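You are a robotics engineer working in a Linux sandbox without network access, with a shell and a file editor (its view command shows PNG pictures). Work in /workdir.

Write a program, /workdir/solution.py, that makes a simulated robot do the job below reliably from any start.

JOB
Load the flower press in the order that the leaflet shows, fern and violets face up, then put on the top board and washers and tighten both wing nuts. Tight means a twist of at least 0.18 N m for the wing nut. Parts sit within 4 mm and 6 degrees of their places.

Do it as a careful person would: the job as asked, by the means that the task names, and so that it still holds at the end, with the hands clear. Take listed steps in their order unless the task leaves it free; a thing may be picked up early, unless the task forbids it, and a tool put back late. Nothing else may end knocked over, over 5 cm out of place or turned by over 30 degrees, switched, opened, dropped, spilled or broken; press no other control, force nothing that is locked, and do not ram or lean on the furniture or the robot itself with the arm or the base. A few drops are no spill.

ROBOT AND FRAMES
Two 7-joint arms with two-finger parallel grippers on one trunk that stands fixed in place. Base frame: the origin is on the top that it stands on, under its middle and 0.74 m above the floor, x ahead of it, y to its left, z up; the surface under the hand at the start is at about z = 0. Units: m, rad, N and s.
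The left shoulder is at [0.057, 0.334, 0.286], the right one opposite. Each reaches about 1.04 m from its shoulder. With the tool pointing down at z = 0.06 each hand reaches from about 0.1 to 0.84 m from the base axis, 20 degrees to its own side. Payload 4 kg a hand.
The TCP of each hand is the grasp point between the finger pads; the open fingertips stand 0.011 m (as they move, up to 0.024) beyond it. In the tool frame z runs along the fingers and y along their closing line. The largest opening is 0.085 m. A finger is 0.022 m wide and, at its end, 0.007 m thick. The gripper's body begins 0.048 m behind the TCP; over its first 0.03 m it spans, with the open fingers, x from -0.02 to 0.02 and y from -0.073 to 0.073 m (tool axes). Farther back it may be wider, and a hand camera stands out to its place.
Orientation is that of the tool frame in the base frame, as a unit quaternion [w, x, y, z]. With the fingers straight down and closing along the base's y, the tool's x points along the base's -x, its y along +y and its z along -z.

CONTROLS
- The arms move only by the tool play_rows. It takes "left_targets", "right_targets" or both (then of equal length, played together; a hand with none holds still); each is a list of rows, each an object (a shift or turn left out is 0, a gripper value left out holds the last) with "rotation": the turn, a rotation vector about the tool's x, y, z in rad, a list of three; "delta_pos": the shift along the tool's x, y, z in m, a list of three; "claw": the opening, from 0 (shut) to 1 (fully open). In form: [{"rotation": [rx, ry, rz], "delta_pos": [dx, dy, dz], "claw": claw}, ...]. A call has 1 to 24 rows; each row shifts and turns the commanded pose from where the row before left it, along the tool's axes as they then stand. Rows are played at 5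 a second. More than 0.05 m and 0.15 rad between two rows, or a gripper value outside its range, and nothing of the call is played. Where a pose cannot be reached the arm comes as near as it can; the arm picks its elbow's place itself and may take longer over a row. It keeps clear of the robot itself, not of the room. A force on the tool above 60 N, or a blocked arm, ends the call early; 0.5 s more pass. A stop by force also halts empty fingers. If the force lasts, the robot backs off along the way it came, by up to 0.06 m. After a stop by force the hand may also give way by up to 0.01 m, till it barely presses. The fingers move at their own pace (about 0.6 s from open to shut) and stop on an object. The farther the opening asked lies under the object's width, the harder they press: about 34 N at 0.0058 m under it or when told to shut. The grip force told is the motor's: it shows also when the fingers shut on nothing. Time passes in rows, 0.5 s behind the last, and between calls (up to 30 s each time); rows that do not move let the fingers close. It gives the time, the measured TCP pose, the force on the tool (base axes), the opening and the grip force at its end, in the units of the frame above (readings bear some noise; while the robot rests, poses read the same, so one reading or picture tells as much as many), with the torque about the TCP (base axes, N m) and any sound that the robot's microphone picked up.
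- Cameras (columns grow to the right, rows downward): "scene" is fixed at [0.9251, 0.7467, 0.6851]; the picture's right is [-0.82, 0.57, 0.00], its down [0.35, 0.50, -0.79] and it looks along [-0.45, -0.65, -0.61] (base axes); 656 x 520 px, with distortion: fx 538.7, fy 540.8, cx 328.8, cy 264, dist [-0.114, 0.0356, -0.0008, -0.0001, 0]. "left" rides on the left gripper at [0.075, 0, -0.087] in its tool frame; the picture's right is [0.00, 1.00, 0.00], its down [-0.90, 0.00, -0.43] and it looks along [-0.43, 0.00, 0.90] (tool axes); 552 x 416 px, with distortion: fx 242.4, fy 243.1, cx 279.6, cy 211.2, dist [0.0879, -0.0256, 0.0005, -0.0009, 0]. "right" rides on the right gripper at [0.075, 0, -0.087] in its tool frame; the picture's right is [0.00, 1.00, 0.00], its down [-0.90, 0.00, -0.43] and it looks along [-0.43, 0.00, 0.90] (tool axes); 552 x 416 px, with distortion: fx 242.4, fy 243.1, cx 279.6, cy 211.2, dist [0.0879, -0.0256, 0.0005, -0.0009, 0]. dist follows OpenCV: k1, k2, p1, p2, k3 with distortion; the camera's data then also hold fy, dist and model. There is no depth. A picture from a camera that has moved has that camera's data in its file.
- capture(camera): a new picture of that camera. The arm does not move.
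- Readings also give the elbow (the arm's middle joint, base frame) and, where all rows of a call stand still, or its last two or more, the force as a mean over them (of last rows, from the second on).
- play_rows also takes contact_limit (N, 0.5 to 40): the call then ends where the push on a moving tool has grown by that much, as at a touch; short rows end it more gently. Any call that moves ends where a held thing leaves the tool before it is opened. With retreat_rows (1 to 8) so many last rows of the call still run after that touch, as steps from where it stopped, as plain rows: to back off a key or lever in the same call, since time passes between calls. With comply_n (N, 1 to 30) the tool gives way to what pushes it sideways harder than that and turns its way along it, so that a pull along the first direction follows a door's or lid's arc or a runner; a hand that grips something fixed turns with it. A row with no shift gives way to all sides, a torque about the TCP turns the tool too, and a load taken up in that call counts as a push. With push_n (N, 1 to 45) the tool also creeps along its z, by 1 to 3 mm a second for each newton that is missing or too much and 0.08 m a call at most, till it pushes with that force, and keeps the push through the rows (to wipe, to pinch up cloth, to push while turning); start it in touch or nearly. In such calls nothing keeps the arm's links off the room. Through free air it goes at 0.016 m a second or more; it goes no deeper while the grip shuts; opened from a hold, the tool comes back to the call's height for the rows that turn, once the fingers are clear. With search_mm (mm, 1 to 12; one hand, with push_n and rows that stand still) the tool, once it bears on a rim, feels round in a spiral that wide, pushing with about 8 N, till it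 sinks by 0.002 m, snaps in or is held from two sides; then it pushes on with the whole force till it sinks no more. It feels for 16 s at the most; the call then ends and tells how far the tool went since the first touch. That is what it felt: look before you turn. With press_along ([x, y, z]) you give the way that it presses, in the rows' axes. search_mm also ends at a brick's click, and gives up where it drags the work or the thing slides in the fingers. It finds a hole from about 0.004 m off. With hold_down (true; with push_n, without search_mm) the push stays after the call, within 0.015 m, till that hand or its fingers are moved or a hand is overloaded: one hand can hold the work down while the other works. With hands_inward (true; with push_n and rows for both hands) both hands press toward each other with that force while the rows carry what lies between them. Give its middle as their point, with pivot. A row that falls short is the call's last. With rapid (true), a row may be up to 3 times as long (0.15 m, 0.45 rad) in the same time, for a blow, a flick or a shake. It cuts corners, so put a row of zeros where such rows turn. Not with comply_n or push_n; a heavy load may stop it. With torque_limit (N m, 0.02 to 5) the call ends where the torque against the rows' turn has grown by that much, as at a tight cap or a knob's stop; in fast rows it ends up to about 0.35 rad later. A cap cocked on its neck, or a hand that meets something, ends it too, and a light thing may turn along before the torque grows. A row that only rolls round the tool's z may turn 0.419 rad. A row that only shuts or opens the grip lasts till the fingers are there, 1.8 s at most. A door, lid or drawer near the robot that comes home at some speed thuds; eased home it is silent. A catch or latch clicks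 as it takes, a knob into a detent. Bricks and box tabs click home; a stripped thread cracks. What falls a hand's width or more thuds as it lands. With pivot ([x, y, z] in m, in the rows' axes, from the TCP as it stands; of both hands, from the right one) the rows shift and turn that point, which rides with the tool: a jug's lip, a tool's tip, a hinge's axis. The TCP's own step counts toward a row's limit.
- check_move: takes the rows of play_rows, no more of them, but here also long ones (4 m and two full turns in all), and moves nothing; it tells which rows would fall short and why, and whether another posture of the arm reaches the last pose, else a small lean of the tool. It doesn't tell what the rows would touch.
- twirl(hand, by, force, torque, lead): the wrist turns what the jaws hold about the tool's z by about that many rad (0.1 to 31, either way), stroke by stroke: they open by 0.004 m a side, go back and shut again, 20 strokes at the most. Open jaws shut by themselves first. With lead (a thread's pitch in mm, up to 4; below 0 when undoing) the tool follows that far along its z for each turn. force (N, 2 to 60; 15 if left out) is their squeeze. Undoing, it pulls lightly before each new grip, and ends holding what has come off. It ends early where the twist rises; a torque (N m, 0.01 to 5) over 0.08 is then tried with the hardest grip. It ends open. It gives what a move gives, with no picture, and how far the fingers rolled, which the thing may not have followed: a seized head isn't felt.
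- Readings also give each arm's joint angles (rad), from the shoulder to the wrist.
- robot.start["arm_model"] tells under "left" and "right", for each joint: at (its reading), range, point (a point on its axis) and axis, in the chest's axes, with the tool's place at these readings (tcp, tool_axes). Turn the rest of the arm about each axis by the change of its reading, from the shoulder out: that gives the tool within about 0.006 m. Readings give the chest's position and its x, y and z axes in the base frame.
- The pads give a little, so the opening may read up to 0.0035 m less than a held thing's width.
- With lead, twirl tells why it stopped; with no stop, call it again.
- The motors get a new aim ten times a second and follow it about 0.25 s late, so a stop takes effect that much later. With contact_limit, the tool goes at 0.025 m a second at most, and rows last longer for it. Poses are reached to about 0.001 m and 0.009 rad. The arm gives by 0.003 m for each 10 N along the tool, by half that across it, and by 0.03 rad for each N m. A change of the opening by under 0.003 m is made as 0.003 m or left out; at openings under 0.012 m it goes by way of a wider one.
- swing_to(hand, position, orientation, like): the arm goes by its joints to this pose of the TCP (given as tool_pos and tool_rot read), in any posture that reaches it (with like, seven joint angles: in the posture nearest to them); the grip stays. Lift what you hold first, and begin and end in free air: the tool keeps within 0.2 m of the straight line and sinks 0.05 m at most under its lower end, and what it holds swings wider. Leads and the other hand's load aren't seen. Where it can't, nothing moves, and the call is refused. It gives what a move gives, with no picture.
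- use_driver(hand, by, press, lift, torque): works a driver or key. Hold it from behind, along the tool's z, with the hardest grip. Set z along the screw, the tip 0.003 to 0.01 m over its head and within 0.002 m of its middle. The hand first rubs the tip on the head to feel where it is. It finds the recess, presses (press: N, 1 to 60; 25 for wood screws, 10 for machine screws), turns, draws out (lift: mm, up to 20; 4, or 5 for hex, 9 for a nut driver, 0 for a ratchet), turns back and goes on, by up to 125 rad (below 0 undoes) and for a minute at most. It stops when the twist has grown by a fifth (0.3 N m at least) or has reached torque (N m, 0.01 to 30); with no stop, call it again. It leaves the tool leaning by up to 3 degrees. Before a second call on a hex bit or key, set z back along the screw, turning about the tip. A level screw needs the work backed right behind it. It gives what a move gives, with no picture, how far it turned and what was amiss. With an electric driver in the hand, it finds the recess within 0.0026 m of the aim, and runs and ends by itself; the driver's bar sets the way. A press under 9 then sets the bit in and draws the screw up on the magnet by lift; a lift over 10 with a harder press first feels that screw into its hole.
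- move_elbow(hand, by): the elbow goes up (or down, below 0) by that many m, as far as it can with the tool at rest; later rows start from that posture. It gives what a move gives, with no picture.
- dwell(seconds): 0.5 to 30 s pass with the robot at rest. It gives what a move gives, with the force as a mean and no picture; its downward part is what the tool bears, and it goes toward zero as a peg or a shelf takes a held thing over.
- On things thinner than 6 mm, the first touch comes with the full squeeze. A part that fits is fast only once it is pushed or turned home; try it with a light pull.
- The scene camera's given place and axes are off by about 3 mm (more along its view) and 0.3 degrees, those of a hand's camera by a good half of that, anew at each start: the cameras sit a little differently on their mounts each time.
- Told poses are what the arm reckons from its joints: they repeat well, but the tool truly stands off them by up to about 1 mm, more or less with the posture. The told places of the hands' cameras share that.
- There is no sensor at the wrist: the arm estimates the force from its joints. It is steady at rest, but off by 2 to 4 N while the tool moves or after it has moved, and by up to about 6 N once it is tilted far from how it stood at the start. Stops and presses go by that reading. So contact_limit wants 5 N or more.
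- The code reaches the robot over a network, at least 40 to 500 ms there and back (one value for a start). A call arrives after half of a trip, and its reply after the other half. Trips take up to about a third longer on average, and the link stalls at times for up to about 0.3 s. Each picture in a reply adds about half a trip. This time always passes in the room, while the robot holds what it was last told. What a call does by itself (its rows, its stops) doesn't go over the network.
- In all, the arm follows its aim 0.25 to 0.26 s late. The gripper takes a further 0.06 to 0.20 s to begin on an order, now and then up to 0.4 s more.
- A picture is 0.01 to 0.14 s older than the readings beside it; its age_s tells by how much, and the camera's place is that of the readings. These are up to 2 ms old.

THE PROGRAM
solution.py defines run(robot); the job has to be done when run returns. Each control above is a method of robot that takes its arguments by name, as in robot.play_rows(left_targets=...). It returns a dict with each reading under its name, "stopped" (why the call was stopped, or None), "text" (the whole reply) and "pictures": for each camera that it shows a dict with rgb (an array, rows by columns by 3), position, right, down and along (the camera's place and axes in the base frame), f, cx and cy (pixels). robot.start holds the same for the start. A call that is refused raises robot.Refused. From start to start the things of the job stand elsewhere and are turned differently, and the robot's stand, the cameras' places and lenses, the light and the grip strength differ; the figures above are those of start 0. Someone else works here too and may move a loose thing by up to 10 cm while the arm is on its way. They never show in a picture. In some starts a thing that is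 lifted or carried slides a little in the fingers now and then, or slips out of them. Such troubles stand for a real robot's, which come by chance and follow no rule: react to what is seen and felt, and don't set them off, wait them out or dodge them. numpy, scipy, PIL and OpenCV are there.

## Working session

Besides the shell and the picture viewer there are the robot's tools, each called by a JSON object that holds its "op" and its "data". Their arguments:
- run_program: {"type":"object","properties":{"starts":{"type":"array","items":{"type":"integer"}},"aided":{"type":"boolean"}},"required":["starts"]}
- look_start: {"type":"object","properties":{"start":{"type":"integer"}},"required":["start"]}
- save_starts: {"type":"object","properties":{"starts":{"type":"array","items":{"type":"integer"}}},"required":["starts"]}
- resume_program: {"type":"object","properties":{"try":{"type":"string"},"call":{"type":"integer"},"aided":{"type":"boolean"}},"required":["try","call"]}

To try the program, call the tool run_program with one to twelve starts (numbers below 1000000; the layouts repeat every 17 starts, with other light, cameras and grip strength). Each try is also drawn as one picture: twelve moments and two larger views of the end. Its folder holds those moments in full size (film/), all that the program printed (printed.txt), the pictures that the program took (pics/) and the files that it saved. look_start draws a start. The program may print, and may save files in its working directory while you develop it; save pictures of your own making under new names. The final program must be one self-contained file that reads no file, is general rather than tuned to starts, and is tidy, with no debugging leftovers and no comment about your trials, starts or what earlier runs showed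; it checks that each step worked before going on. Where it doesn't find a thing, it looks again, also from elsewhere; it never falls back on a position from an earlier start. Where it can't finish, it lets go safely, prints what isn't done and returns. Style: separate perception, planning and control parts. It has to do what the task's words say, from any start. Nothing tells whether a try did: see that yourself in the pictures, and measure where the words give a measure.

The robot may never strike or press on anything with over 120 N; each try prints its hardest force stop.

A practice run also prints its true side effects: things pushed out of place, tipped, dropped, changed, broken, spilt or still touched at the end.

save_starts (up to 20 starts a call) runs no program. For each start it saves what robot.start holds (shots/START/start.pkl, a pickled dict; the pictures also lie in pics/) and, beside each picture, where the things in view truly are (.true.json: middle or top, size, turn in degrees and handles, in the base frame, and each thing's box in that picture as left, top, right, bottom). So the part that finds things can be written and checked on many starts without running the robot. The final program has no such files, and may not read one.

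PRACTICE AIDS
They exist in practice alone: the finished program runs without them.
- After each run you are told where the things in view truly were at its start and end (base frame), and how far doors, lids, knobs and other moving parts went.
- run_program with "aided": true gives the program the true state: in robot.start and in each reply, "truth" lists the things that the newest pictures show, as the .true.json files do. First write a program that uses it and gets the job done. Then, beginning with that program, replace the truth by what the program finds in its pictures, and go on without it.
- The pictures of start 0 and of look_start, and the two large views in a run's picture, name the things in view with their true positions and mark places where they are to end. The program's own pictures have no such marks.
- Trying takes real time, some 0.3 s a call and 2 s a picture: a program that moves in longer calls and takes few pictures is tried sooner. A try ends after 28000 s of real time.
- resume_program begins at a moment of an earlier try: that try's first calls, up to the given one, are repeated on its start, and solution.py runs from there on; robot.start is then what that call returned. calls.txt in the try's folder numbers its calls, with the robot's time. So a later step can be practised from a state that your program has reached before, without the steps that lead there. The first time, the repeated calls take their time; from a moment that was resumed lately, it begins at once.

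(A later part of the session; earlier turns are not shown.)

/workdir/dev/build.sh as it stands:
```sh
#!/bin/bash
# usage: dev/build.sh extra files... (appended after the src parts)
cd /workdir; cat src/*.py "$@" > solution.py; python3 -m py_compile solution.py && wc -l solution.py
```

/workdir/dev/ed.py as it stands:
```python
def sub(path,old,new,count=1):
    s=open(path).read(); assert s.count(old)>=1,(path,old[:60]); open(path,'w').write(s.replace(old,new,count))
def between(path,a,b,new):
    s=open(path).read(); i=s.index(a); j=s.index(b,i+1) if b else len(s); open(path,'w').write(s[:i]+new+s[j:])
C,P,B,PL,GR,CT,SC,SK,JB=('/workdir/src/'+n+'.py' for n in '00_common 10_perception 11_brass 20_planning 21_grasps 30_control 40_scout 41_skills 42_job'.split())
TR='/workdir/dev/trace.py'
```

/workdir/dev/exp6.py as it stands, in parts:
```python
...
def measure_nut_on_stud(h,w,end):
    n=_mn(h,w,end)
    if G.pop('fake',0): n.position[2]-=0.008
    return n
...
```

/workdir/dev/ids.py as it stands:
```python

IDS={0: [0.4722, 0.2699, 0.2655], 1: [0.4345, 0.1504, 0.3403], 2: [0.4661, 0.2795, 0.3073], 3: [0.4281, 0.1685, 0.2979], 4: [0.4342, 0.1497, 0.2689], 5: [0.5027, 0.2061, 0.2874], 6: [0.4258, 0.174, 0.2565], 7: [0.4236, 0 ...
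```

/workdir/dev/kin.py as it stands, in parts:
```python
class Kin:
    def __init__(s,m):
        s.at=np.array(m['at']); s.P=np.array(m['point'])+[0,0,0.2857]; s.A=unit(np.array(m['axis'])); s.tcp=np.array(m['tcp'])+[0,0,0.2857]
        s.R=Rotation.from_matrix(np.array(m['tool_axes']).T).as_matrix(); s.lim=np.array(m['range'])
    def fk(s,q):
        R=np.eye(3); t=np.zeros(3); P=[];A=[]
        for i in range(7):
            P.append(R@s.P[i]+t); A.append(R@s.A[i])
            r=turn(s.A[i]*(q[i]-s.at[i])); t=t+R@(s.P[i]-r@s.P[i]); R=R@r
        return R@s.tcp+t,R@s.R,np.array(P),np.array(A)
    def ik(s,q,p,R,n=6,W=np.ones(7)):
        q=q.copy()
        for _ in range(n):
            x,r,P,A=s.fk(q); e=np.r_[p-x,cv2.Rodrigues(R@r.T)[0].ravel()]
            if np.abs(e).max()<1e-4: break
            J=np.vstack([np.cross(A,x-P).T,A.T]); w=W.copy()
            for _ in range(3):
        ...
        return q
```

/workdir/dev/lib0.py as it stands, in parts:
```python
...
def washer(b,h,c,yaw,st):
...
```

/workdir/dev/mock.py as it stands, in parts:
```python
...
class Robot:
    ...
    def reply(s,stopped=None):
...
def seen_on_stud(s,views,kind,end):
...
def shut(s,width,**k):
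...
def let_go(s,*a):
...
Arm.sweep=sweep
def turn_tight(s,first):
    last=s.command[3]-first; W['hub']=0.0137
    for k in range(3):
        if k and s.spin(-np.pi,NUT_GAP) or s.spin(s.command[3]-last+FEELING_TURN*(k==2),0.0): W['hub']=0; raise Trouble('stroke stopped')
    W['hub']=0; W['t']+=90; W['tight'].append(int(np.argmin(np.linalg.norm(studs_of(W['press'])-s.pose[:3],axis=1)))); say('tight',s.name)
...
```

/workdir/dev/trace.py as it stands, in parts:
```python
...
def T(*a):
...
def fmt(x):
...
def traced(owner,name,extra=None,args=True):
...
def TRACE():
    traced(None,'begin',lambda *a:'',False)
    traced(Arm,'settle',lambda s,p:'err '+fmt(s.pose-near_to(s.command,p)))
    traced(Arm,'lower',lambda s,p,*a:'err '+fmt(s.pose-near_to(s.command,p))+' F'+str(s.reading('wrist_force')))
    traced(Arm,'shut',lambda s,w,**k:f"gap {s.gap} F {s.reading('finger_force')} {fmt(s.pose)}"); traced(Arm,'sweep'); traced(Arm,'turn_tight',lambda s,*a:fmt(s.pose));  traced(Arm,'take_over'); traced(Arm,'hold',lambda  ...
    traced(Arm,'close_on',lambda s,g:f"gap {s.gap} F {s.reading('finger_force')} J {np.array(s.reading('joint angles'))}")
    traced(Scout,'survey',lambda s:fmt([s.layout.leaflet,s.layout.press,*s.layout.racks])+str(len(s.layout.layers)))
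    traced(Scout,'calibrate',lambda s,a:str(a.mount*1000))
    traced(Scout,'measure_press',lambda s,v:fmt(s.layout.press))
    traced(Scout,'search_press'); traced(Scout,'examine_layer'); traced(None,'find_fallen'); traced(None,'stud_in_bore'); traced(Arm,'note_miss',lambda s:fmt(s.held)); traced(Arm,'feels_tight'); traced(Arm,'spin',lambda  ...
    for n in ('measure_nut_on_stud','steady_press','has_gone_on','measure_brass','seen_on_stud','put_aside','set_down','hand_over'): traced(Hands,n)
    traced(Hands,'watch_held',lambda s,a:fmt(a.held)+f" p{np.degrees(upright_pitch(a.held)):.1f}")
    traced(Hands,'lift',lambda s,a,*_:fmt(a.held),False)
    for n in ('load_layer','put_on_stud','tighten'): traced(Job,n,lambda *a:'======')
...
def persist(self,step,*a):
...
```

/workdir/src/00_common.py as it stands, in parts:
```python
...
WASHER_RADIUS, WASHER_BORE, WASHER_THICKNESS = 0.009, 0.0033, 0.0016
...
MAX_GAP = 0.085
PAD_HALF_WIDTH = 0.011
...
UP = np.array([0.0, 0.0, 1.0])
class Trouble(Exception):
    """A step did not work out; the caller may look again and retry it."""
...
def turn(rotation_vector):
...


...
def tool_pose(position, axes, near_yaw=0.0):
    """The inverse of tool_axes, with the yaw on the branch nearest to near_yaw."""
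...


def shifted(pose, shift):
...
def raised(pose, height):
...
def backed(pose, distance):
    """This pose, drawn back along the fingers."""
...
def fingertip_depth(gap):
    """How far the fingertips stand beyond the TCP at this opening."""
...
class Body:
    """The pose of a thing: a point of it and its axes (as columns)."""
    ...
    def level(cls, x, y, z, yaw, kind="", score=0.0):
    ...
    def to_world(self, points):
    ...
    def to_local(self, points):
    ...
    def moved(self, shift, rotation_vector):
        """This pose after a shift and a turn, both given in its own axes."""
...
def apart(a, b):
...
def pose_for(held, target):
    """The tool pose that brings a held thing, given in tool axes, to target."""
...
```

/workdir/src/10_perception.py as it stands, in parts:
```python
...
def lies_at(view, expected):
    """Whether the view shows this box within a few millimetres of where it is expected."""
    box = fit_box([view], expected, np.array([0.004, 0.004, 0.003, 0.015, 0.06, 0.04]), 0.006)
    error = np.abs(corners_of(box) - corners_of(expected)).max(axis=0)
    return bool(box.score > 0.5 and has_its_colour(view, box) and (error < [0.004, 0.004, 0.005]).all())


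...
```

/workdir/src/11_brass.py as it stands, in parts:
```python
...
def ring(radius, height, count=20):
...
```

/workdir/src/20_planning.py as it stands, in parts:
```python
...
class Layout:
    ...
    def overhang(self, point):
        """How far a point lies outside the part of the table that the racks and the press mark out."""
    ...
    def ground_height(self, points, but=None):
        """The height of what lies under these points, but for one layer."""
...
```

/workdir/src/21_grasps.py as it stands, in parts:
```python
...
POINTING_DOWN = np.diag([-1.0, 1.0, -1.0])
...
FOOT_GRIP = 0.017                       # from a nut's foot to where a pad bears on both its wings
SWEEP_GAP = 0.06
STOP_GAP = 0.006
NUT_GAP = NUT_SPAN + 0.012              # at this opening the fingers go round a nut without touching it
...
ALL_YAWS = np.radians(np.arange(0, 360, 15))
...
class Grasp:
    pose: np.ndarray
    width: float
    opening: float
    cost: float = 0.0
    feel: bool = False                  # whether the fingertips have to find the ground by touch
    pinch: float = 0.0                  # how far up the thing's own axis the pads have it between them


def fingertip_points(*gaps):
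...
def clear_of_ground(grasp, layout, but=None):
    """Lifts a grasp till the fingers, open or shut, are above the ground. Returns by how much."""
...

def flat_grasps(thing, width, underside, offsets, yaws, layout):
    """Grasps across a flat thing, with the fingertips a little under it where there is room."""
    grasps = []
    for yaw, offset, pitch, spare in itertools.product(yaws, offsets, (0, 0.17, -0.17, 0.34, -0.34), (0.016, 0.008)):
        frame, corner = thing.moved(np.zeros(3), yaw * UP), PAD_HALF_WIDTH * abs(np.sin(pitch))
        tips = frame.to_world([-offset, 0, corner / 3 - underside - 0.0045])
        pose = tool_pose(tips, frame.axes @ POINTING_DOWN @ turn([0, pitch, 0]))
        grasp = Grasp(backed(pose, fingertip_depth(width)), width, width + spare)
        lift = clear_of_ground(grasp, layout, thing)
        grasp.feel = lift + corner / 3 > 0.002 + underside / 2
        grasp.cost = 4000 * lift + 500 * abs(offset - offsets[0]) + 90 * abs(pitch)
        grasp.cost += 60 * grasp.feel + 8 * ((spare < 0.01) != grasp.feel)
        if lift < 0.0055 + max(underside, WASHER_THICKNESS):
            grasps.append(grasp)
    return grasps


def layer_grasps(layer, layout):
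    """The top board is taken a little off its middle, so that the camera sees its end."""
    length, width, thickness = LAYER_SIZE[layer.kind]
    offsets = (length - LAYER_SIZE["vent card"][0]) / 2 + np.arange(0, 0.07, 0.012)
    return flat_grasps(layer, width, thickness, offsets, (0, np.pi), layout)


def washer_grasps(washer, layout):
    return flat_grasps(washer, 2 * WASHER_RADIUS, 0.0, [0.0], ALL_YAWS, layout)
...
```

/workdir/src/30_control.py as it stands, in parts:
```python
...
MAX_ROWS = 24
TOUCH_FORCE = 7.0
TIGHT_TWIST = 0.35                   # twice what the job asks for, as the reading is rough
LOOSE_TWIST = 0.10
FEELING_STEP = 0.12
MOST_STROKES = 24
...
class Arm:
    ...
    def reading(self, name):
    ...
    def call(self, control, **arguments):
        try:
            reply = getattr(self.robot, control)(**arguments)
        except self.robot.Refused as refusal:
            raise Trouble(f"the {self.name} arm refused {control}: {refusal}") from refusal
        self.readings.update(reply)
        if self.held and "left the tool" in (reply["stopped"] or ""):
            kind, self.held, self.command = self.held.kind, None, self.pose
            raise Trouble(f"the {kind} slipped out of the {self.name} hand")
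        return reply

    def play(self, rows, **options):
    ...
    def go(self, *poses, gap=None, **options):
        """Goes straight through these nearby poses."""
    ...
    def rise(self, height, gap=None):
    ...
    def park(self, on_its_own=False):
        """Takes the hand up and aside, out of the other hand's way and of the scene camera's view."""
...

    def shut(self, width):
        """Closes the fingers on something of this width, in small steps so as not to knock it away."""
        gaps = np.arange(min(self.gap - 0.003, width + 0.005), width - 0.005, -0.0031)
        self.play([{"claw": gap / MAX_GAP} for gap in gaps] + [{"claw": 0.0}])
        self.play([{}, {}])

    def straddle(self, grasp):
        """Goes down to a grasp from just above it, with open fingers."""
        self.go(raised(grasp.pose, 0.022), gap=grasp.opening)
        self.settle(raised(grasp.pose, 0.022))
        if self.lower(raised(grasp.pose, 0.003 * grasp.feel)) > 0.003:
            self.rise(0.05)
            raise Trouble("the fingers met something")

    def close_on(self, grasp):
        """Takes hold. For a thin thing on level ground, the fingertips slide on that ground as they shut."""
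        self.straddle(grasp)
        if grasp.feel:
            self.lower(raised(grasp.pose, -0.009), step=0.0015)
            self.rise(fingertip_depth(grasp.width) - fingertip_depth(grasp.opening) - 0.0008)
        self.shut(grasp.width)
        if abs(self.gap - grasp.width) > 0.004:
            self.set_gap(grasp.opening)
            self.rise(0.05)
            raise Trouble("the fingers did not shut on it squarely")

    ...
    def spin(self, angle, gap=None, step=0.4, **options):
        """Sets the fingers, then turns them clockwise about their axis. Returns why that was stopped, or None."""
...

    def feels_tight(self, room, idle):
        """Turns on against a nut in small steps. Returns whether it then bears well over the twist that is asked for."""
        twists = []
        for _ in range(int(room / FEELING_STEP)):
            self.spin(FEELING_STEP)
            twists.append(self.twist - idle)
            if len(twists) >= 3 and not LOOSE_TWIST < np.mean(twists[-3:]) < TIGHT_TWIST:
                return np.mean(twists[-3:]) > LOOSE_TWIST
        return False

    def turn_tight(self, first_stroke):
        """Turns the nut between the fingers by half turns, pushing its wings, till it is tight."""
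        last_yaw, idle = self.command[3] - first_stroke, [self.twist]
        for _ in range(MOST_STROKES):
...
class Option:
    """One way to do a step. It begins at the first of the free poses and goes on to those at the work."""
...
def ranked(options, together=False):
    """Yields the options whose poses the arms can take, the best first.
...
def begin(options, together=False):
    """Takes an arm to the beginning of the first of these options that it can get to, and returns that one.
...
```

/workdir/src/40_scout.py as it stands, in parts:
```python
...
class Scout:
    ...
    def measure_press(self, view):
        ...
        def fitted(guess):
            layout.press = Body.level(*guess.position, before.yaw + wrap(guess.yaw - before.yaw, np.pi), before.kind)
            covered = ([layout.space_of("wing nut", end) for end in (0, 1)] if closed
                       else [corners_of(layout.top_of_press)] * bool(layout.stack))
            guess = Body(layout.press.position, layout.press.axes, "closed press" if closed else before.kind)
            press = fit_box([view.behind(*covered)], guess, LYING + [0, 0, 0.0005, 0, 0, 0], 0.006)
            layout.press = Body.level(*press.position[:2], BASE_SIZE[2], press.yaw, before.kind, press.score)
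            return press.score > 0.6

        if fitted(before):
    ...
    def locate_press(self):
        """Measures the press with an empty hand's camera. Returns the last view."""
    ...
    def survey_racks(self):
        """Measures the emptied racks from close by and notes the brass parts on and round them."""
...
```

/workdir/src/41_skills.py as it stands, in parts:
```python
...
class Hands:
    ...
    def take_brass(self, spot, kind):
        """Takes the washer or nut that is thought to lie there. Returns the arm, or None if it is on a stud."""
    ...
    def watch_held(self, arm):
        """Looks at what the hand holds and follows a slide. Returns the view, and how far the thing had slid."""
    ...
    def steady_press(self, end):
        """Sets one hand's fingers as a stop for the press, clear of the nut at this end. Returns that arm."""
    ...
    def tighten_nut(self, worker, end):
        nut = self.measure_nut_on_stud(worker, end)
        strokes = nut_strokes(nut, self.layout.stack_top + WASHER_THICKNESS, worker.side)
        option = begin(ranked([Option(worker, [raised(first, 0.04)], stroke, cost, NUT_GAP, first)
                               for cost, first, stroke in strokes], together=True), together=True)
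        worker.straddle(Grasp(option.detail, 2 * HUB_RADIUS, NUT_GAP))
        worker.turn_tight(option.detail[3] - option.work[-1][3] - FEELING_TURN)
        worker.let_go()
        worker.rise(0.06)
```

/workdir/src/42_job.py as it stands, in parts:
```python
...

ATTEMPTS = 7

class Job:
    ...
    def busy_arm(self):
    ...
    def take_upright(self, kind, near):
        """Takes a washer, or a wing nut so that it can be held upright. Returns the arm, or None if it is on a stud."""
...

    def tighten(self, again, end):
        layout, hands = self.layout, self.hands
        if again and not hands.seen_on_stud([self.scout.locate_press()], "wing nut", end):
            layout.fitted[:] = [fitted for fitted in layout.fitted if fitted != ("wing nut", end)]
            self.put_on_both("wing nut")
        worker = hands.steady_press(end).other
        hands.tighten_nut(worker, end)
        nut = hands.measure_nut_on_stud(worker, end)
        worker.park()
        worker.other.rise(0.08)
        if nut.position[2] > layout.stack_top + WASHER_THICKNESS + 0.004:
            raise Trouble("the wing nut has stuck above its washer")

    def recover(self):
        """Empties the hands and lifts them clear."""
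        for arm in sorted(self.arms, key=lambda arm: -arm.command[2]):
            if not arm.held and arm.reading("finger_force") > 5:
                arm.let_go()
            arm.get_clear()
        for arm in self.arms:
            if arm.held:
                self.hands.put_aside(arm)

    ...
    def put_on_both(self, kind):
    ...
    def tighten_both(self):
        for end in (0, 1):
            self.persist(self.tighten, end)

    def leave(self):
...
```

View /workdir/dev/a.png

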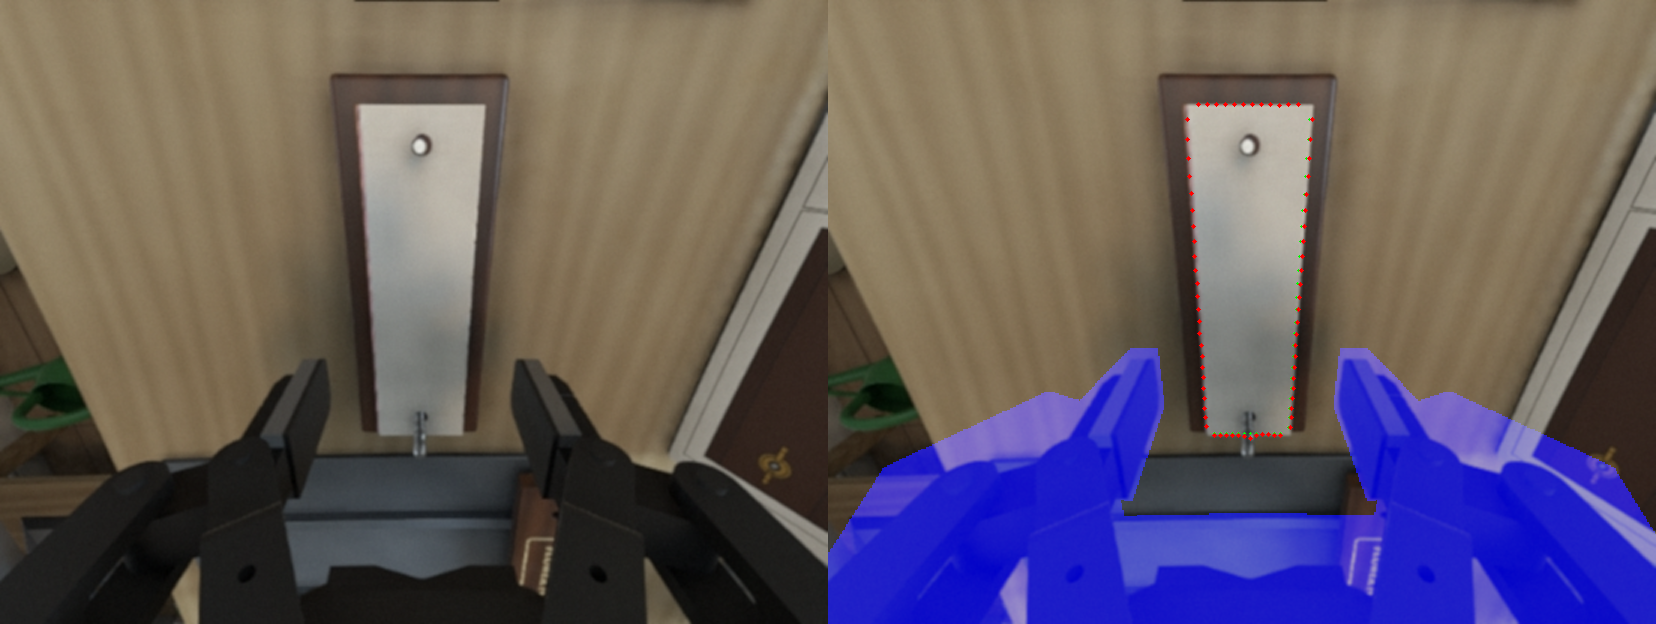

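```bash
cd /workdir && rm -rf src_bak3 && cp -r src src_bak3 && cat dev/ed.py && python3 - <<'EOF'
exec(open('/workdir/dev/ed.py').read())
sub(P,"(error < [0.004, 0.004, 0.005])","(error < [0.004, 0.004, 0.007])")
sub(SC,"            return press.score > 0.6\n","            return press.score > (0.45 if apart(press, before) < 0.002 else 0.6)\n")
sub(GR,'''    pinch: float = 0.0                  # how far up the thing's own axis the pads have it between them
''','''    pinch: float = 0.0                  # how far up the thing's own axis the pads have it between them
    squeeze: float = 0.0                # the opening that is asked for in the end
''')
between(GR,"def flat_grasps","def layer_grasps",'''def flat_grasps(thing, width, underside, offsets, yaws, layout):
    """Grasps across a flat thing, with the fingertips a little under it where there is room.

    Where there is none, upright fingers would ride up onto it, so the hand leans and pinches it with the pads' corners.
    """
    grasps = []
    for yaw, offset, pitch, spare in itertools.product(yaws, offsets, (0, 0.17, -0.17, 0.34, -0.34), (0.016, 0.008)):
        frame, corner = thing.moved(np.zeros(3), yaw * UP), PAD_HALF_WIDTH * abs(np.sin(pitch))
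        tips = frame.to_world([-offset, 0, corner / 3 - underside - 0.0045])
        pose = tool_pose(tips, frame.axes @ POINTING_DOWN @ turn([0, pitch, 0]))
        grasp = Grasp(backed(pose, fingertip_depth(width)), width, width + spare)
        lift = clear_of_ground(grasp, layout, thing)
        grasp.feel = lift + corner / 3 > 0.002 + underside / 2
        grasp.cost = 4000 * lift + 500 * abs(offset - offsets[0]) + 90 * abs(pitch)
        grasp.cost += 8 * ((spare < 0.01) != grasp.feel) + grasp.feel * (60 if pitch else 160)
        if grasp.feel and thing.kind == "washer":
            grasp.pose = shifted(grasp.pose, -np.sign(pitch) * (PAD_HALF_WIDTH - 0.0025) * frame.axes[:, 0])
            grasp.squeeze = GENTLE_SQUEEZE
            lift += clear_of_ground(grasp, layout)
        if lift < 0.0055 + max(underside, WASHER_THICKNESS):
            grasps.append(grasp)
    return grasps


''')
sub(GR,"SWEEP_GAP = 0.06\n","GENTLE_SQUEEZE = 0.0158                 # a harder one flips a washer out of the pads' corners\nSWEEP_GAP = 0.06\n")
between(CT,"    def shut(self, width):","    def straddle",'''    def shut(self, width, squeeze=0.0):
        """Closes the fingers on something of this width, in small steps so as not to knock it away."""
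        gaps = max(squeeze, width - 0.0043) + 0.0031 * np.arange(3, -1, -1)
        self.play([{"claw": gap / MAX_GAP} for gap in [*gaps[gaps < self.gap - 0.003], squeeze]])
        self.play([{}, {}])

''')
sub(CT,'''            self.rise(fingertip_depth(grasp.width) - fingertip_depth(grasp.opening) - 0.0008)
        self.shut(grasp.width)
        if abs(self.gap - grasp.width) > 0.004:''','''            self.rise(fingertip_depth(grasp.width) - fingertip_depth(grasp.opening) - PRELOAD)
        self.shut(grasp.width, grasp.squeeze)
        if abs(self.gap - grasp.width) > 0.004 or self.reading("finger_force") < 1:''')
sub(CT,"TOUCH_FORCE = 7.0\n","TOUCH_FORCE = 7.0\nPRELOAD = 0.002                      # how far under the ground sliding fingertips are aimed\n")
sub(CT,'''        if self.held and "left the tool" in (reply["stopped"] or ""):
            kind, self.held, self.command = self.held.kind, None, self.pose
            raise Trouble(f"the {kind} slipped out of the {self.name} hand")
''','''        stopped = reply["stopped"] or ""
        arm = self.other if f"{self.other.name} hand" in stopped else self
        if arm.held and "left the tool" in stopped:
            kind, arm.held, self.command = arm.held.kind, None, self.pose
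            raise Trouble(f"the {kind} slipped out of the {arm.name} hand")
''')
between(CT,"    def feels_tight","    def turn_tight",'''    def feels_tight(self, room, idle):
        """Turns on against a nut in small steps. Returns whether it then bears well over the twist that is asked for."""
        twists = [0.0]
        for _ in range(int(room / FEELING_STEP)):
            self.spin(FEELING_STEP)
            twists.append(self.twist - idle)
            if twists[-1] > 1.5 * TIGHT_TWIST or min(twists[-2:]) > TIGHT_TWIST:
                return True
            if len(twists) > 3 and np.mean(twists[-3:]) < LOOSE_TWIST:
                break
        return False

''')
sub(CT,"FEELING_STEP = 0.12","FEELING_STEP = 0.08")
sub(SK,'''        worker.let_go()
        worker.rise(0.06)''','''        worker.spin(-2 * FEELING_STEP, NUT_GAP)
        worker.command = worker.pose''')
between(JB,"    def tighten(self","    def recover",'''    def tighten(self, again, end):
        layout, hands = self.layout, self.hands
        if again and not hands.seen_on_stud([self.scout.locate_press()], "wing nut", end):
            hands.measure_nut_on_stud(self.arms, end)
        hands.tighten_nut(hands.steady_press(end).other, end)

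''')
EOF
grep -n "measure_nut_on_stud\|tighten" src/*.py dev/mock.py dev/trace.py | cut -c1-170
```

```text
def sub(path,old,new,count=1):
    s=open(path).read(); assert s.count(old)>=1,(path,old[:60]); open(path,'w').write(s.replace(old,new,count))
def between(path,a,b,new):
    s=open(path).read(); i=s.index(a); j=s.index(b,i+1) if b else len(s); open(path,'w').write(s[:i]+new+s[j:])
C,P,B,PL,GR,CT,SC,SK,JB=('/workdir/src/'+n+'.py' for n in '00_common 10_perception 11_brass 20_planning 21_grasps 30_control 40_scout 41_skills 42_job'.split())
TR='/workdir/dev/trace.py'
src/00_common.py:1:"""Load a flower press as its leaflet shows and tighten both wing nuts.
src/41_skills.py:285:    def measure_nut_on_stud(self, worker, end):
src/41_skills.py:297:    def tighten_nut(self, worker, end):
src/41_skills.py:298:        nut = self.measure_nut_on_stud(worker, end)
src/42_job.py:84:    def tighten(self, again, end):
src/42_job.py:87:            hands.measure_nut_on_stud(self.arms, end)
src/42_job.py:88:        hands.tighten_nut(hands.steady_press(end).other, end)
src/42_job.py:120:    def tighten_both(self):
src/42_job.py:122:            self.persist(self.tighten, end)
src/42_job.py:137:                  ("tightening the wing nuts", self.tighten_both)]
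dev/trace.py:63:    for n in ('measure_nut_on_stud','steady_press','has_gone_on','measure_brass','seen_on_stud','put_aside','set_down','hand_over'): traced(Hands,n)
dev/trace.py:66:    for n in ('load_layer','put_on_stud','tighten'): traced(Job,n,lambda *a:'======')
```

```bash
cd /workdir && python3 - <<'EOF'
exec(open('/workdir/dev/ed.py').read())
sub(SK,'''        worker.spin(-2 * FEELING_STEP, NUT_GAP)
        worker.command = worker.pose''','''        worker.let_go(NUT_GAP - worker.gap)
        worker.command = worker.pose
        with suppress(Trouble):
            worker.rise(0.06)
            worker.park()''')
between(JB,"    def tighten(self","    def recover",'''    def tighten(self, again, end):
        layout, hands = self.layout, self.hands
        if again and not hands.seen_on_stud([self.scout.locate_press()], "wing nut", end):
            layout.fitted[:] = [fitted for fitted in layout.fitted if fitted != ("wing nut", end)]
            self.put_on_both("wing nut")
        hands.tighten_nut(hands.steady_press(end).other, end)

    def check_nut(self, again, end):
        """Looks whether a nut that felt tight is down on its washer."""
        self.scout.locate_press()
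        nut = self.hands.measure_nut_on_stud(self.busy_arm(), end)
        if nut.position[2] > self.layout.stack_top + WASHER_THICKNESS + 0.004:
            self.tighten(False, end)
            raise Trouble("the wing nut had stuck above its washer")

''')
sub(JB,'''        for end in (0, 1):
            self.persist(self.tighten, end)
''','''        for step, end in itertools.product((self.tighten, self.check_nut), (0, 1)):
            self.persist(step, end)
''')
sub(JB,"ATTEMPTS = 7","ATTEMPTS = 9")
sub(TR,"for n in ('load_layer','put_on_stud','tighten')","for n in ('load_layer','put_on_stud','tighten','check_nut')")
sub(TR,"traced(Arm,'shut',lambda s,w,**k:","traced(Arm,'let_go',lambda s,*a:fmt(s.pose-s.command)+f' gap {s.gap}'); traced(Arm,'shut',lambda s,w,*a,**k:")
EOF
cat > dev/exp8.py <<'EOF'

# ---- dev: washer on the bare table, with the real skills ----
def which():
    p=np.array(G['job'].scout.robot.start['left_tool_pos']); return min(IDS,key=lambda s:np.linalg.norm(p-IDS[s]))
def main(robot):
    job=Job(robot); job.persist(job.prepare); h=job.hands; L=job.layout
    job.scout.survey_racks(); arm=job.take_upright('washer',np.array([0.5,0,0]))
    cands=[np.array([x,y,0.]) for x in np.arange(0.25,0.72,0.02) for y in np.arange(-0.4,0.41,0.02)]
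    def free(p):
        pts=p+np.vstack([ring(0.045,0),ring(0.02,0)])
        return L.ground_height(pts).max()<=0 and L.leaflet.to_local(p)[2]>0.15 and L.overhang(p)<-0.04
    spot=min((p for p in cands if free(p)),key=lambda p:np.linalg.norm(p-[0.5,0.1*arm.side,0]))
    def drop(arm):
        poses=[pose_for(arm.held,Body.level(*spot[:2],0.008,y)) for y in ALL_YAWS[::2]]
        o=begin(ranked([Option(arm,[raised(q,0.08)],[q]) for q in poses])); arm.go(o.work[0]); arm.let_go(); arm.rise(0.08)
    drop(arm); last=spot
    V=[(0.0158,0.002),(0.0152,0.002),(0.0158,0.0005),(0.0163,0.002),(0.0158,0.004)]
    for k in range(15):
        globals()['GENTLE_SQUEEZE'],globals()['PRELOAD']=V[k%5]
        for a in job.arms: a.attempt=k%4
        guess=Body.level(*last[:2],0,0,'washer'); job.scout.brass[:]=[guess]
        try:
            job.recover(); arm=h.take_brass(guess,'washer'); f=arm.reading('finger_force'); arm.go(raised(arm.command,0.04)); arm.go(raised(arm.command,-0.04)); h.watch_held(arm)
            T('### OK',V[k%5],f,arm.gap,arm.reading('finger_force')); print('OK',end=' '); drop(arm); last=spot
        except Trouble as e:
            T('### BAD',V[k%5],e); print('bad',end=' ')
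            for a in job.arms: a.held=None
G['main']=main
EOF
dev/build.sh dev/trace.py dev/ids.py dev/exp8.py; sed -n '/^def fit_brass/,/^def follow_brass/p' src/11_brass.py
```

```text
2689 solution.py
def fit_brass(views, point):
    """Tells whether a washer or a wing nut lies near this point, and how, from two or more views."""
    patches = [Patch(view, point) for view in views]
    across = [np.eye(3) - np.outer(patch.ray, patch.ray) for patch in patches]
    level = 0.002 * np.outer(UP, UP)
    middle = np.linalg.solve(sum(across) + level, sum(a @ view.eye for a, view in zip(across, views)) + level @ point)

    def placed(kind, axes):
        return Body(middle - axes @ BRASS_MIDDLE[kind], axes, kind)

    def support(part):
        return sum(patch.support(part) for patch in patches)

    washer = refine_brass(patches, placed("washer", np.eye(3)), np.array([0.005, 0.005, 0.005, 0.05, 0.05, 0]))
    if washer.score > 0.8:
        return washer
    loose = np.repeat([0.005, 0.5], 3)
    washer = refine_brass(patches, washer, loose * [1, 1, 1, 1, 1, 0])
    stances = [Rotation.from_euler("ZXZ", [azimuth, tilt, roll], degrees=True).as_matrix()
               for tilt in (0, 30, 60, 75, 90, 110, 130, 155, 180)
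               for azimuth in np.arange(0, 360, 18 / max(np.sin(np.radians(tilt)), 0.05))
               for roll in ((-40, -20, 0, 20, 40) if 50 < tilt < 140 else range(0, 180, 15))]
    guesses = []
    for guess in sorted((placed("wing nut", axes) for axes in stances), key=support, reverse=True)[:60]:
        if len(guesses) < 5 and all(guess.axes[:, 2] @ other.axes[:, 2] < np.cos(0.45) for other in guesses):
            guesses.append(guess)
    nut = max((refine_brass(patches, guess, loose, 240) for guess in guesses), key=support)
    if nut.tilt < 0.3:
        nut, loose = placed("wing nut", turn_z(nut.yaw)), loose * [1, 1, 1, 0, 0, 1]
    return max(washer, refine_brass(patches, nut, loose), key=lambda part: part.score)
```

{"op": "run_program", "data": {"starts": [0,3,5,4], "aided": true}}

```text
start 0: the program ran to its end; ended at 267 s after 215 calls; force stops 0; side effects: none; picture: runs/034_start0/film.png
truly, at the start (base frame, m): press base middle [0.45, 0.08, 0.032], turned 90.0 degrees; vent card middle [0.584, -0.146, 0.016], turned 92.0 degrees; fern blotter middle [0.439, 0.335, 0.015], turned 97.0 degrees; cover blotter middle [0.42, -0.152, 0.015], turned 92.0 degrees; vent card middle [0.338, -0.156, 0.016], turned 92.0 degrees; violet blotter middle [0.502, -0.149, 0.015], turned 92.0 degrees; cover blotter middle [0.601, 0.356, 0.015], turned 97.0 degrees; vent card middle [0.52, 0.345, 0.016], turned 97.0 degrees; top board middle [0.357, 0.324, 0.02], turned 97.0 degrees; washer middle [0.426, -0.286, 0.015], turned 92.0 degrees; washer middle [0.422, 0.468, 0.015], turned 97.0 degrees; wing nut middle [0.496, -0.302, 0.013], turned 64.0 degrees; wing nut middle [0.502, 0.478, 0.016], turned -173.0 degrees; left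 sheet rack middle [0.462, -0.177, 0.009], turned 92.0 degrees; right sheet rack middle [0.476, 0.366, 0.009], turned 97.0 degrees; flower press leaflet middle [0.175, -0.016, 0.133], turned 92.0 degrees
truly, at the end (base frame, m): press base middle [0.45, 0.08, 0.032], turned 90.0 degrees; vent card middle [0.584, -0.146, 0.016], turned 92.0 degrees; fern blotter middle [0.439, 0.335, 0.015], turned 97.0 degrees; cover blotter middle [0.42, -0.152, 0.015], turned 92.0 degrees; vent card middle [0.338, -0.156, 0.016], turned 92.0 degrees; violet blotter middle [0.502, -0.149, 0.015], turned 92.0 degrees; cover blotter middle [0.601, 0.356, 0.015], turned 97.0 degrees; vent card middle [0.52, 0.345, 0.016], turned 97.0 degrees; top board middle [0.357, 0.324, 0.02], turned 97.0 degrees; washer middle [0.638, 0.036, 0.001], turned 75.0 degrees; washer middle [0.422, 0.468, 0.015], turned 97.0 degrees; wing nut middle [0.497, -0.3, 0.013], turned 64.0 degrees; wing nut middle [0.502, 0.478, 0.016], turned -173.0 degrees; left sheet rack middle [0.462, -0.177, 0.009], turned 92.0 degrees; right sheet rack middle [0.476, 0.366, 0.009], turned 97.0 degrees
bad bad bad bad bad bad bad bad bad bad bad bad bad bad bad robot time 266.3 cpu 24 pics 44

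start 3: the program ran to its end; ended at 439 s after 338 calls; force stops 0; side effects: none; picture: runs/034_start3/film.png
truly, at the start (base frame, m): press base middle [0.45, -0.02, 0.032], turned 90.0 degrees; vent card middle [0.598, -0.289, 0.016], turned 80.0 degrees; fern blotter middle [0.431, 0.245, 0.015], turned 96.0 degrees; cover blotter middle [0.437, -0.26, 0.015], turned 80.0 degrees; vent card middle [0.356, -0.246, 0.016], turned 80.0 degrees; violet blotter middle [0.518, -0.274, 0.015], turned 80.0 degrees; cover blotter middle [0.595, 0.263, 0.015], turned 96.0 degrees; vent card middle [0.513, 0.254, 0.016], turned 96.0 degrees; top board middle [0.35, 0.237, 0.02], turned 96.0 degrees; washer middle [0.414, -0.392, 0.015], turned 80.0 degrees; washer middle [0.418, 0.379, 0.015], turned 96.0 degrees; wing nut middle [0.515, -0.401, 0.013], turned 78.0 degrees; wing nut middle [0.497, 0.387, 0.016], turned -174.0 degrees; right sheet rack middle [0.469, 0.276, 0.009], turned 96.0 degrees; left sheet rack middle [0.473, -0.293, 0.009], turned 80.0 degrees; flower press leaflet middle [0.17, -0.014, 0.133], turned 92.0 degrees
truly, at the end (base frame, m): press base middle [0.45, -0.02, 0.032], turned 90.0 degrees; vent card middle [0.598, -0.289, 0.016], turned 80.0 degrees; fern blotter middle [0.431, 0.245, 0.015], turned 96.0 degrees; cover blotter middle [0.437, -0.26, 0.015], turned 80.0 degrees; vent card middle [0.356, -0.246, 0.016], turned 80.0 degrees; violet blotter middle [0.518, -0.274, 0.015], turned 80.0 degrees; cover blotter middle [0.595, 0.263, 0.015], turned 96.0 degrees; vent card middle [0.513, 0.254, 0.016], turned 96.0 degrees; top board middle [0.35, 0.237, 0.02], turned 96.0 degrees; washer middle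 [0.414, -0.392, 0.015], turned 80.0 degrees; washer middle [0.527, 0.101, 0.001], turned 52.0 degrees; wing nut middle [0.515, -0.401, 0.013], turned 78.0 degrees; wing nut middle [0.497, 0.387, 0.016], turned -174.0 degrees; right sheet rack middle [0.469, 0.276, 0.009], turned 96.0 degrees; flower press leaflet middle [0.17, -0.014, 0.133], turned 92.0 degrees; left sheet rack middle [0.473, -0.293, 0.009], turned 80.0 degrees
OK OK bad bad bad bad bad bad OK bad OK OK bad OK bad robot time 439.2 cpu 29 pics 53

start 5: the program ran to its end; ended at 467 s after 297 calls; force stops 0; side effects: none; picture: runs/034_start5/film.png
truly, at the start (base frame, m): press base middle [0.418, -0.006, 0.032], turned 112.0 degrees; vent card middle [0.353, -0.261, 0.016], turned 43.0 degrees; fern blotter middle [0.599, 0.203, 0.015], turned 48.0 degrees; cover blotter middle [0.242, -0.141, 0.015], turned 43.0 degrees; vent card middle [0.186, -0.08, 0.016], turned 43.0 degrees; violet blotter middle [0.298, -0.201, 0.015], turned 43.0 degrees; cover blotter middle [0.722, 0.094, 0.015], turned 48.0 degrees; vent card middle [0.66, 0.149, 0.016], turned 48.0 degrees; top board middle [0.538, 0.258, 0.02], turned 48.0 degrees; washer middle [0.144, -0.233, 0.015], turned 43.0 degrees; washer middle [0.689, 0.303, 0.015], turned 48.0 degrees; wing nut middle [0.199, -0.291, 0.016], turned 133.0 degrees; wing nut middle [0.749, 0.249, 0.016], turned 138.0 degrees; right sheet rack middle [0.647, 0.195, 0.009], turned 48.0 degrees; flower press leaflet middle [0.227, 0.2, 0.133], turned 42.0 degrees; left sheet rack middle [0.251, -0.188, 0.009], turned 43.0 degrees
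truly, at the end (base frame, m): press base middle [0.418, -0.006, 0.032], turned 112.0 degrees; vent card middle [0.353, -0.261, 0.016], turned 43.0 degrees; fern blotter middle [0.599, 0.203, 0.015], turned 48.0 degrees; cover blotter middle [0.242, -0.141, 0.015], turned 43.0 degrees; vent card middle [0.186, -0.08, 0.016], turned 43.0 degrees; violet blotter middle [0.298, -0.201, 0.015], turned 43.0 degrees; cover blotter middle [0.722, 0.094, 0.015], turned 48.0 degrees; vent card middle [0.66, 0.149, 0.016], turned 48.0 degrees; top board middle [0.538, 0.258, 0.02], turned 48.0 degrees; washer middle [0.144, -0.233, 0.015], turned 43.0 degrees; washer middle [0.511, 0.081, 0.001], turned 26.0 degrees; wing nut middle [0.199, -0.291, 0.016], turned 133.0 degrees; wing nut middle [0.749, 0.249, 0.016], turned 138.0 degrees; right sheet rack middle [0.647, 0.195, 0.009], turned 48.0 degrees; flower press leaflet middle [0.227, 0.2, 0.133], turned 42.0 degrees; left sheet rack middle [0.251, -0.188, 0.009], turned 43.0 degrees
bad bad bad bad bad bad bad bad bad bad bad bad OK bad OK robot time 466.7 cpu 26 pics 41

start 4: the program ran to its end; ended at 364 s after 305 calls; force stops 0; side effects: none; picture: runs/034_start4/film.png
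truly, at the start (base frame, m): press base middle [0.45, -0.02, 0.032], turned 90.0 degrees; vent card middle [0.608, -0.248, 0.016], turned 94.0 degrees; fern blotter middle [0.418, 0.235, 0.015], turned 83.0 degrees; cover blotter middle [0.444, -0.26, 0.015], turned 94.0 degrees; vent card middle [0.362, -0.266, 0.016], turned 94.0 degrees; violet blotter middle [0.526, -0.254, 0.015], turned 94.0 degrees; cover blotter middle [0.581, 0.216, 0.015], turned 83.0 degrees; vent card middle [0.499, 0.226, 0.016], turned 83.0 degrees; top board middle [0.336, 0.245, 0.02], turned 83.0 degrees; washer middle [0.455, -0.394, 0.015], turned 94.0 degrees; washer middle [0.434, 0.368, 0.015], turned 83.0 degrees; wing nut middle [0.525, -0.402, 0.013], turned -34.0 degrees; wing nut middle [0.514, 0.359, 0.016], turned 173.0 degrees; right sheet rack middle [0.462, 0.256, 0.009], turned 83.0 degrees; left sheet rack middle [0.487, -0.283, 0.009], turned 94.0 degrees; flower press leaflet middle [0.169, -0.026, 0.133], turned 89.0 degrees
truly, at the end (base frame, m): press base middle [0.45, -0.02, 0.032], turned 90.0 degrees; vent card middle [0.608, -0.248, 0.016], turned 94.0 degrees; fern blotter middle [0.418, 0.235, 0.015], turned 83.0 degrees; cover blotter middle [0.444, -0.26, 0.015], turned 94.0 degrees; vent card middle [0.362, -0.266, 0.016], turned 94.0 degrees; violet blotter middle [0.526, -0.254, 0.015], turned 94.0 degrees; cover blotter middle [0.581, 0.216, 0.015], turned 83.0 degrees; vent card middle [0.499, 0.226, 0.016], turned 83.0 degrees; top board middle [0.336, 0.245, 0.02], turned 83.0 degrees; washer middle [0.455, -0.394, 0.015], turned 94.0 degrees; washer middle [0.555, 0.064, 0.001], turned -18.0 degrees; wing nut middle [0.525, -0.402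, 0.013], turned -34.0 degrees; wing nut middle [0.514, 0.359, 0.016], turned 173.0 degrees; right sheet rack middle [0.462, 0.256, 0.009], turned 83.0 degrees; left sheet rack middle [0.487, -0.283, 0.009], turned 94.0 degrees; flower press leaflet middle [0.169, -0.026, 0.133], turned 89.0 degrees
bad bad bad bad bad bad bad bad bad bad bad bad bad bad bad robot time 363.9 cpu 28 pics 51
```

```bash
cd /workdir && for s in 0 3 5 4; do echo == $s; grep "###\| shut \|measure_brass" runs/034_start$s/trace.txt | awk '/measure_brass/{n=split($0,a,"->"); m=a[n]; if ($0 ~ /!!/) m="NOTTHERE"} / shut /{split($0,b,"None"); s=b[2]} /###/{split($0,c,"###"); print substr(c[2],1,60), "|", m, "|", s; s=""}' | cut -c1-200; done
```

```text
== 0
 BAD (0.0158, 0.002) the fingers did not shut on it squarely |  <washer [549.1  20.4   0. ] y-0.0 t0.0 r0 s0.90>  | 
 BAD (0.0152, 0.002) the washer does not sit in the fingers  |  <washer [549.5  20.8   0. ] y-0.0 t0.0 r0 s0.90>  |  gap 0.0164 F 1.1 [545.9  20.6  25.2][-180.1   -9.4   -0. ]
 BAD (0.0158, 0.0005) the fingers did not shut on it squarel |  <washer [548.8  20.4   0. ] y0.0 t0.0 r0 s0.91>  | 
 BAD (0.0163, 0.002) no brass part lies where one was expect | NOTTHERE | 
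 BAD (0.0158, 0.004) no brass part lies where one was expect | NOTTHERE | 
 BAD (0.0158, 0.002) no brass part lies where one was expect | NOTTHERE | 
 BAD (0.0152, 0.002) the fingers did not shut on it squarely |  <washer [640.   34.9   0. ] y-0.0 t0.0 r0 s0.93>  | 
 BAD (0.0158, 0.0005) no brass part lies where one was expec | NOTTHERE | 
 BAD (0.0163, 0.002) no brass part lies where one was expect | NOTTHERE | 
 BAD (0.0158, 0.004) no brass part lies where one was expect | NOTTHERE | 
 BAD (0.0158, 0.002) the washer does not sit in the fingers  |  <washer [641.7  36.1   0. ] y0.0 t0.0 r0 s0.92>  |  gap 0.0164 F 1.6 [640.4  40.5  25.9][-59.6   9.9  -0.2]
 BAD (0.0152, 0.002) no brass part lies where one was expect | NOTTHERE | 
 BAD (0.0158, 0.0005) no brass part lies where one was expec | NOTTHERE | 
 BAD (0.0163, 0.002) no brass part lies where one was expect | NOTTHERE | 
 BAD (0.0158, 0.004) the washer does not sit in the fingers  |  <washer [642.1  36.8   0. ] y0.0 t0.0 r0 s0.94>  |  gap 0.0168 F 1.3 [640.8  40.3  25.1][-60.1   9.7  -0.1]
== 3
 OK (0.0158, 0.002) 0.0 0.016 0.1 |  <washer [529.9 100.3   0. ] y0.0 t0.0 r0 s0.91>  |  gap 0.0163 F 1.3 [527.5 103.1  25.3][135.2  -9.4   0.1]
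 OK (0.0152, 0.002) 2.8 0.0163 3.6 |  <washer [530.2 101.6   0. ] y-0.1 t0.0 r0 s0.90>  |  gap 0.0163 F 3.3 [534.2 104.4  25.3][44.9 -9.7  0.2]
 BAD (0.0158, 0.0005) the fingers did not shut on it squarel |  <washer [529.4  99.7  -0. ] y0.0 t0.0 r0 s0.93>  | 
 BAD (0.0163, 0.002) the washer slipped out of the left hand |  <washer [529.8 100.1   0. ] y-0.0 t0.0 r0 s0.91>  |  gap 0.0157 F 2.6 [530.6 103.3  26. ][89.9 -9.5  0.2]
 BAD (0.0158, 0.004) the washer does not sit in the fingers  |  <washer [530.8 100.2   0. ] y0.0 t0.0 r0 s0.91>  |  gap 0.0168 F 2.1 [534.   96.4  26.2][105.3   9.7  -0.1]
 BAD (0.0158, 0.002) the washer does not sit in the fingers  |  <washer [533.1 100.4   0. ] y-0.1 t0.0 r0 s0.91>  |  gap 0.0163 F 3.1 [536.  103.3  26.8][45.  -9.6  0.2]
 BAD (0.0152, 0.002) the washer does not sit in the fingers  |  <washer [532.7 100.3   0. ] y0.0 t0.0 r0 s0.95>  |  gap 0.0163 F 2.2 [529.7 102.3  26. ][164.9  -9.6  -0.2]
 BAD (0.0158, 0.0005) the fingers did not shut on it squarel |  <washer [532.2 101.7   0. ] y0.0 t0.0 r0 s0.92>  | 
 OK (0.0163, 0.002) 0.0 0.016 0.1 |  <washer [533.5 102.    0. ] y-0.0 t0.0 r0 s0.91>  |  gap 0.0168 F 1.8 [532.  105.5  26. ][104.8  -9.4   0.2]
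 BAD (0.0158, 0.004) the washer slipped out of the left hand |  <washer [533.6 101.8   0. ] y-0.1 t0.0 r0 s0.91>  |  gap 0.0144 F 3.0 [538.1 103.2  26.8][44.9 -9.6  0.2]
 OK (0.0158, 0.002) 8.1 0.0163 8.6 |  <washer [534.1 100.6   0. ] y0.0 t0.0 r0 s0.93>  |  gap 0.0163 F 9.0 [530.6 101.6  25.9][165.   -9.6   0. ]
 OK (0.0152, 0.002) 3.5 0.0163 4.0 |  <washer [530.7 100.9  -0. ] y-0.0 t0.0 r0 s0.89>  |  gap 0.0163 F 3.6 [530.8 104.2  25.5][89.7 -9.5  0.2]
 BAD (0.0158, 0.0005) the fingers did not shut on it squarel |  <washer [530.3  99.9   0. ] y0.0 t0.0 r0 s0.90>  | 
 OK (0.0163, 0.002) 8.2 0.0163 8.4 |  <washer [530.5  99.5   0. ] y-0.0 t0.0 r0 s0.91>  |  gap 0.0163 F 8.0 [534.1 102.4  25.9][45.1 -9.6  0.1]
 BAD (0.0158, 0.004) the washer slipped out of the left hand |  <washer [529.1 100.6   0. ] y0.0 t0.0 r0 s0.93>  |  gap 0.016 F 9.0 [526.1 100.4  25.7][165.   -9.3   0.1]
== 5
 BAD (0.0158, 0.002) the fingers did not shut on it squarely |  <washer [509.4  79.4   0. ] y0.0 t0.0 r0 s0.90>  | 
 BAD (0.0152, 0.002) the fingers did not shut on it squarely |  <washer [510.4  80.2   0. ] y-0.1 t0.0 r0 s0.91>  | 
 BAD (0.0158, 0.0005) the fingers did not shut on it squarel |  <washer [510.7  78.9   0. ] y-0.0 t0.0 r0 s0.87>  | 
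 BAD (0.0163, 0.002) the washer slipped out of the left hand |  <washer [510.3  79.6   0. ] y-0.0 t0.0 r0 s0.91>  |  gap 0.0152 F 3.5 [509.7  75.3  26.6][90.2  9.7 -0. ]
 BAD (0.0158, 0.004) the fingers did not shut on it squarely |  <washer [509.6  79.6   0. ] y-0.0 t0.0 r0 s0.92>  | 
 BAD (0.0158, 0.002) the fingers did not shut on it squarely |  <washer [510.3  79.6   0. ] y-0.1 t0.0 r0 s0.91>  | 
 BAD (0.0152, 0.002) the fingers did not shut on it squarely |  <washer [511.   78.5  -0. ] y-0.0 t0.0 r0 s0.87>  | 
 BAD (0.0158, 0.0005) the fingers did not shut on it squarel |  <washer [510.7  78.6   0. ] y0.0 t0.0 r0 s0.92>  | 
 BAD (0.0163, 0.002) the washer slipped out of the left hand |  <washer [510.5  79.1   0. ] y0.0 t0.0 r0 s0.89>  |  gap 0.0152 F 4.5 [512.5  75.1  26.9][105.    9.9   0.2]
 BAD (0.0158, 0.004) the fingers did not shut on it squarely |  <washer [511.9  79.3   0. ] y-0.1 t0.0 r0 s0.92>  | 
 BAD (0.0158, 0.002) the fingers did not shut on it squarely |  <washer [511.9  78.1   0. ] y-0.0 t0.0 r0 s0.88>  | 
 BAD (0.0152, 0.002) the fingers did not shut on it squarely |  <washer [512.2  79.    0. ] y-0.0 t0.0 r0 s0.91>  | 
 OK (0.0158, 0.0005) 2.6 0.0164 2.0 |  <washer [512.2  78.6   0. ] y0.0 t0.0 r0 s0.92>  |  gap 0.0164 F 2.3 [511.3  83.2  25.9][105.1  -9.7  -0. ]
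 BAD (0.0163, 0.002) the fingers did not shut on it squarely |  <washer [510.8  80.8   0. ] y-0.1 t0.0 r0 s0.91>  | 
 OK (0.0158, 0.004) 8.5 0.0161 8.8 |  <washer [510.8  80.3   0. ] y0.0 t0.0 r0 s0.89>  |  gap 0.0164 F 9.2 [507.6  80.7  25.9][180.2  -9.6  -0.1]
== 4
 BAD (0.0158, 0.002) the washer does not sit in the fingers  |  <washer [550.2  60.5   0. ] y-0.0 t0.0 r0 s0.93>  |  gap 0.0163 F 1.4 [550.5  63.9  27.1][90.  -9.5  0.2]
 BAD (0.0152, 0.002) the fingers did not shut on it squarely |  <washer [548.7  61.1   0. ] y-0.0 t0.0 r0 s0.95>  | 
 BAD (0.0158, 0.0005) the washer does not sit in the fingers |  <washer [551.7  60.6   0. ] y0.0 t0.0 r0 s0.92>  |  gap 0.0163 F 1.6 [547.6  60.3  27.3][180.2  -9.8   0. ]
 BAD (0.0163, 0.002) the fingers did not shut on it squarely |  <washer [550.9  59.6   0. ] y-0.0 t0.0 r0 s0.93>  | 
 BAD (0.0158, 0.004) the washer does not sit in the fingers  |  <washer [553.6  60.1   0. ] y-0.0 t0.0 r0 s0.93>  |  gap 0.0163 F 1.3 [553.3  63.4  26.9][105.   -9.5   0.4]
 BAD (0.0158, 0.002) the fingers did not shut on it squarely |  <washer [552.4  61.1   0. ] y-0.0 t0.0 r0 s0.94>  | 
 BAD (0.0152, 0.002) the fingers did not shut on it squarely |  <washer [555.3  60.9   0. ] y-0.0 t0.0 r0 s0.91>  | 
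 BAD (0.0158, 0.0005) the washer does not sit in the fingers |  <washer [553.5  60.6   0. ] y-0.0 t0.0 r0 s0.84>  |  gap 0.016 F 1.0 [553.7  65.3  27.3][90.1 -9.7  0.1]
 BAD (0.0163, 0.002) the fingers did not shut on it squarely |  <washer [554.   62.4  -0. ] y0.0 t0.0 r0 s0.92>  | 
 BAD (0.0158, 0.004) the washer does not sit in the fingers  |  <washer [554.1  62.9   0. ] y-0.0 t0.0 r0 s0.94>  |  gap 0.0163 F 1.7 [557.9  65.2  26.8][ 45.2 -10.    0.1]
 BAD (0.0158, 0.002) the washer does not sit in the fingers  |  <washer [555.9  63.3   0. ] y-0.0 t0.0 r0 s0.92>  |  gap 0.016 F 1.1 [552.3  62.9  26.9][179.7  -9.6  -0. ]
 BAD (0.0152, 0.002) the washer does not sit in the fingers  |  <washer [553.4  62.9  -0. ] y-0.0 t0.0 r0 s0.92>  |  gap 0.0156 F 13.8 [553.2  66.5  27. ][89.8 -9.3  0.1]
 BAD (0.0158, 0.0005) the fingers did not shut on it squarel |  <washer [554.9  63.4   0. ] y-0.0 t0.0 r0 s0.89>  | 
 BAD (0.0163, 0.002) the washer does not sit in the fingers  |  <washer [554.7  64.4   0. ] y-0.0 t0.0 r0 s0.94>  |  gap 0.0173 F 1.1 [557.9  66.9  26.7][45.1 -9.7  0. ]
 BAD (0.0158, 0.004) the fingers did not shut on it squarely |  <washer [555.4  64.8   0. ] y0.0 t0.0 r0 s0.86>  | 
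```

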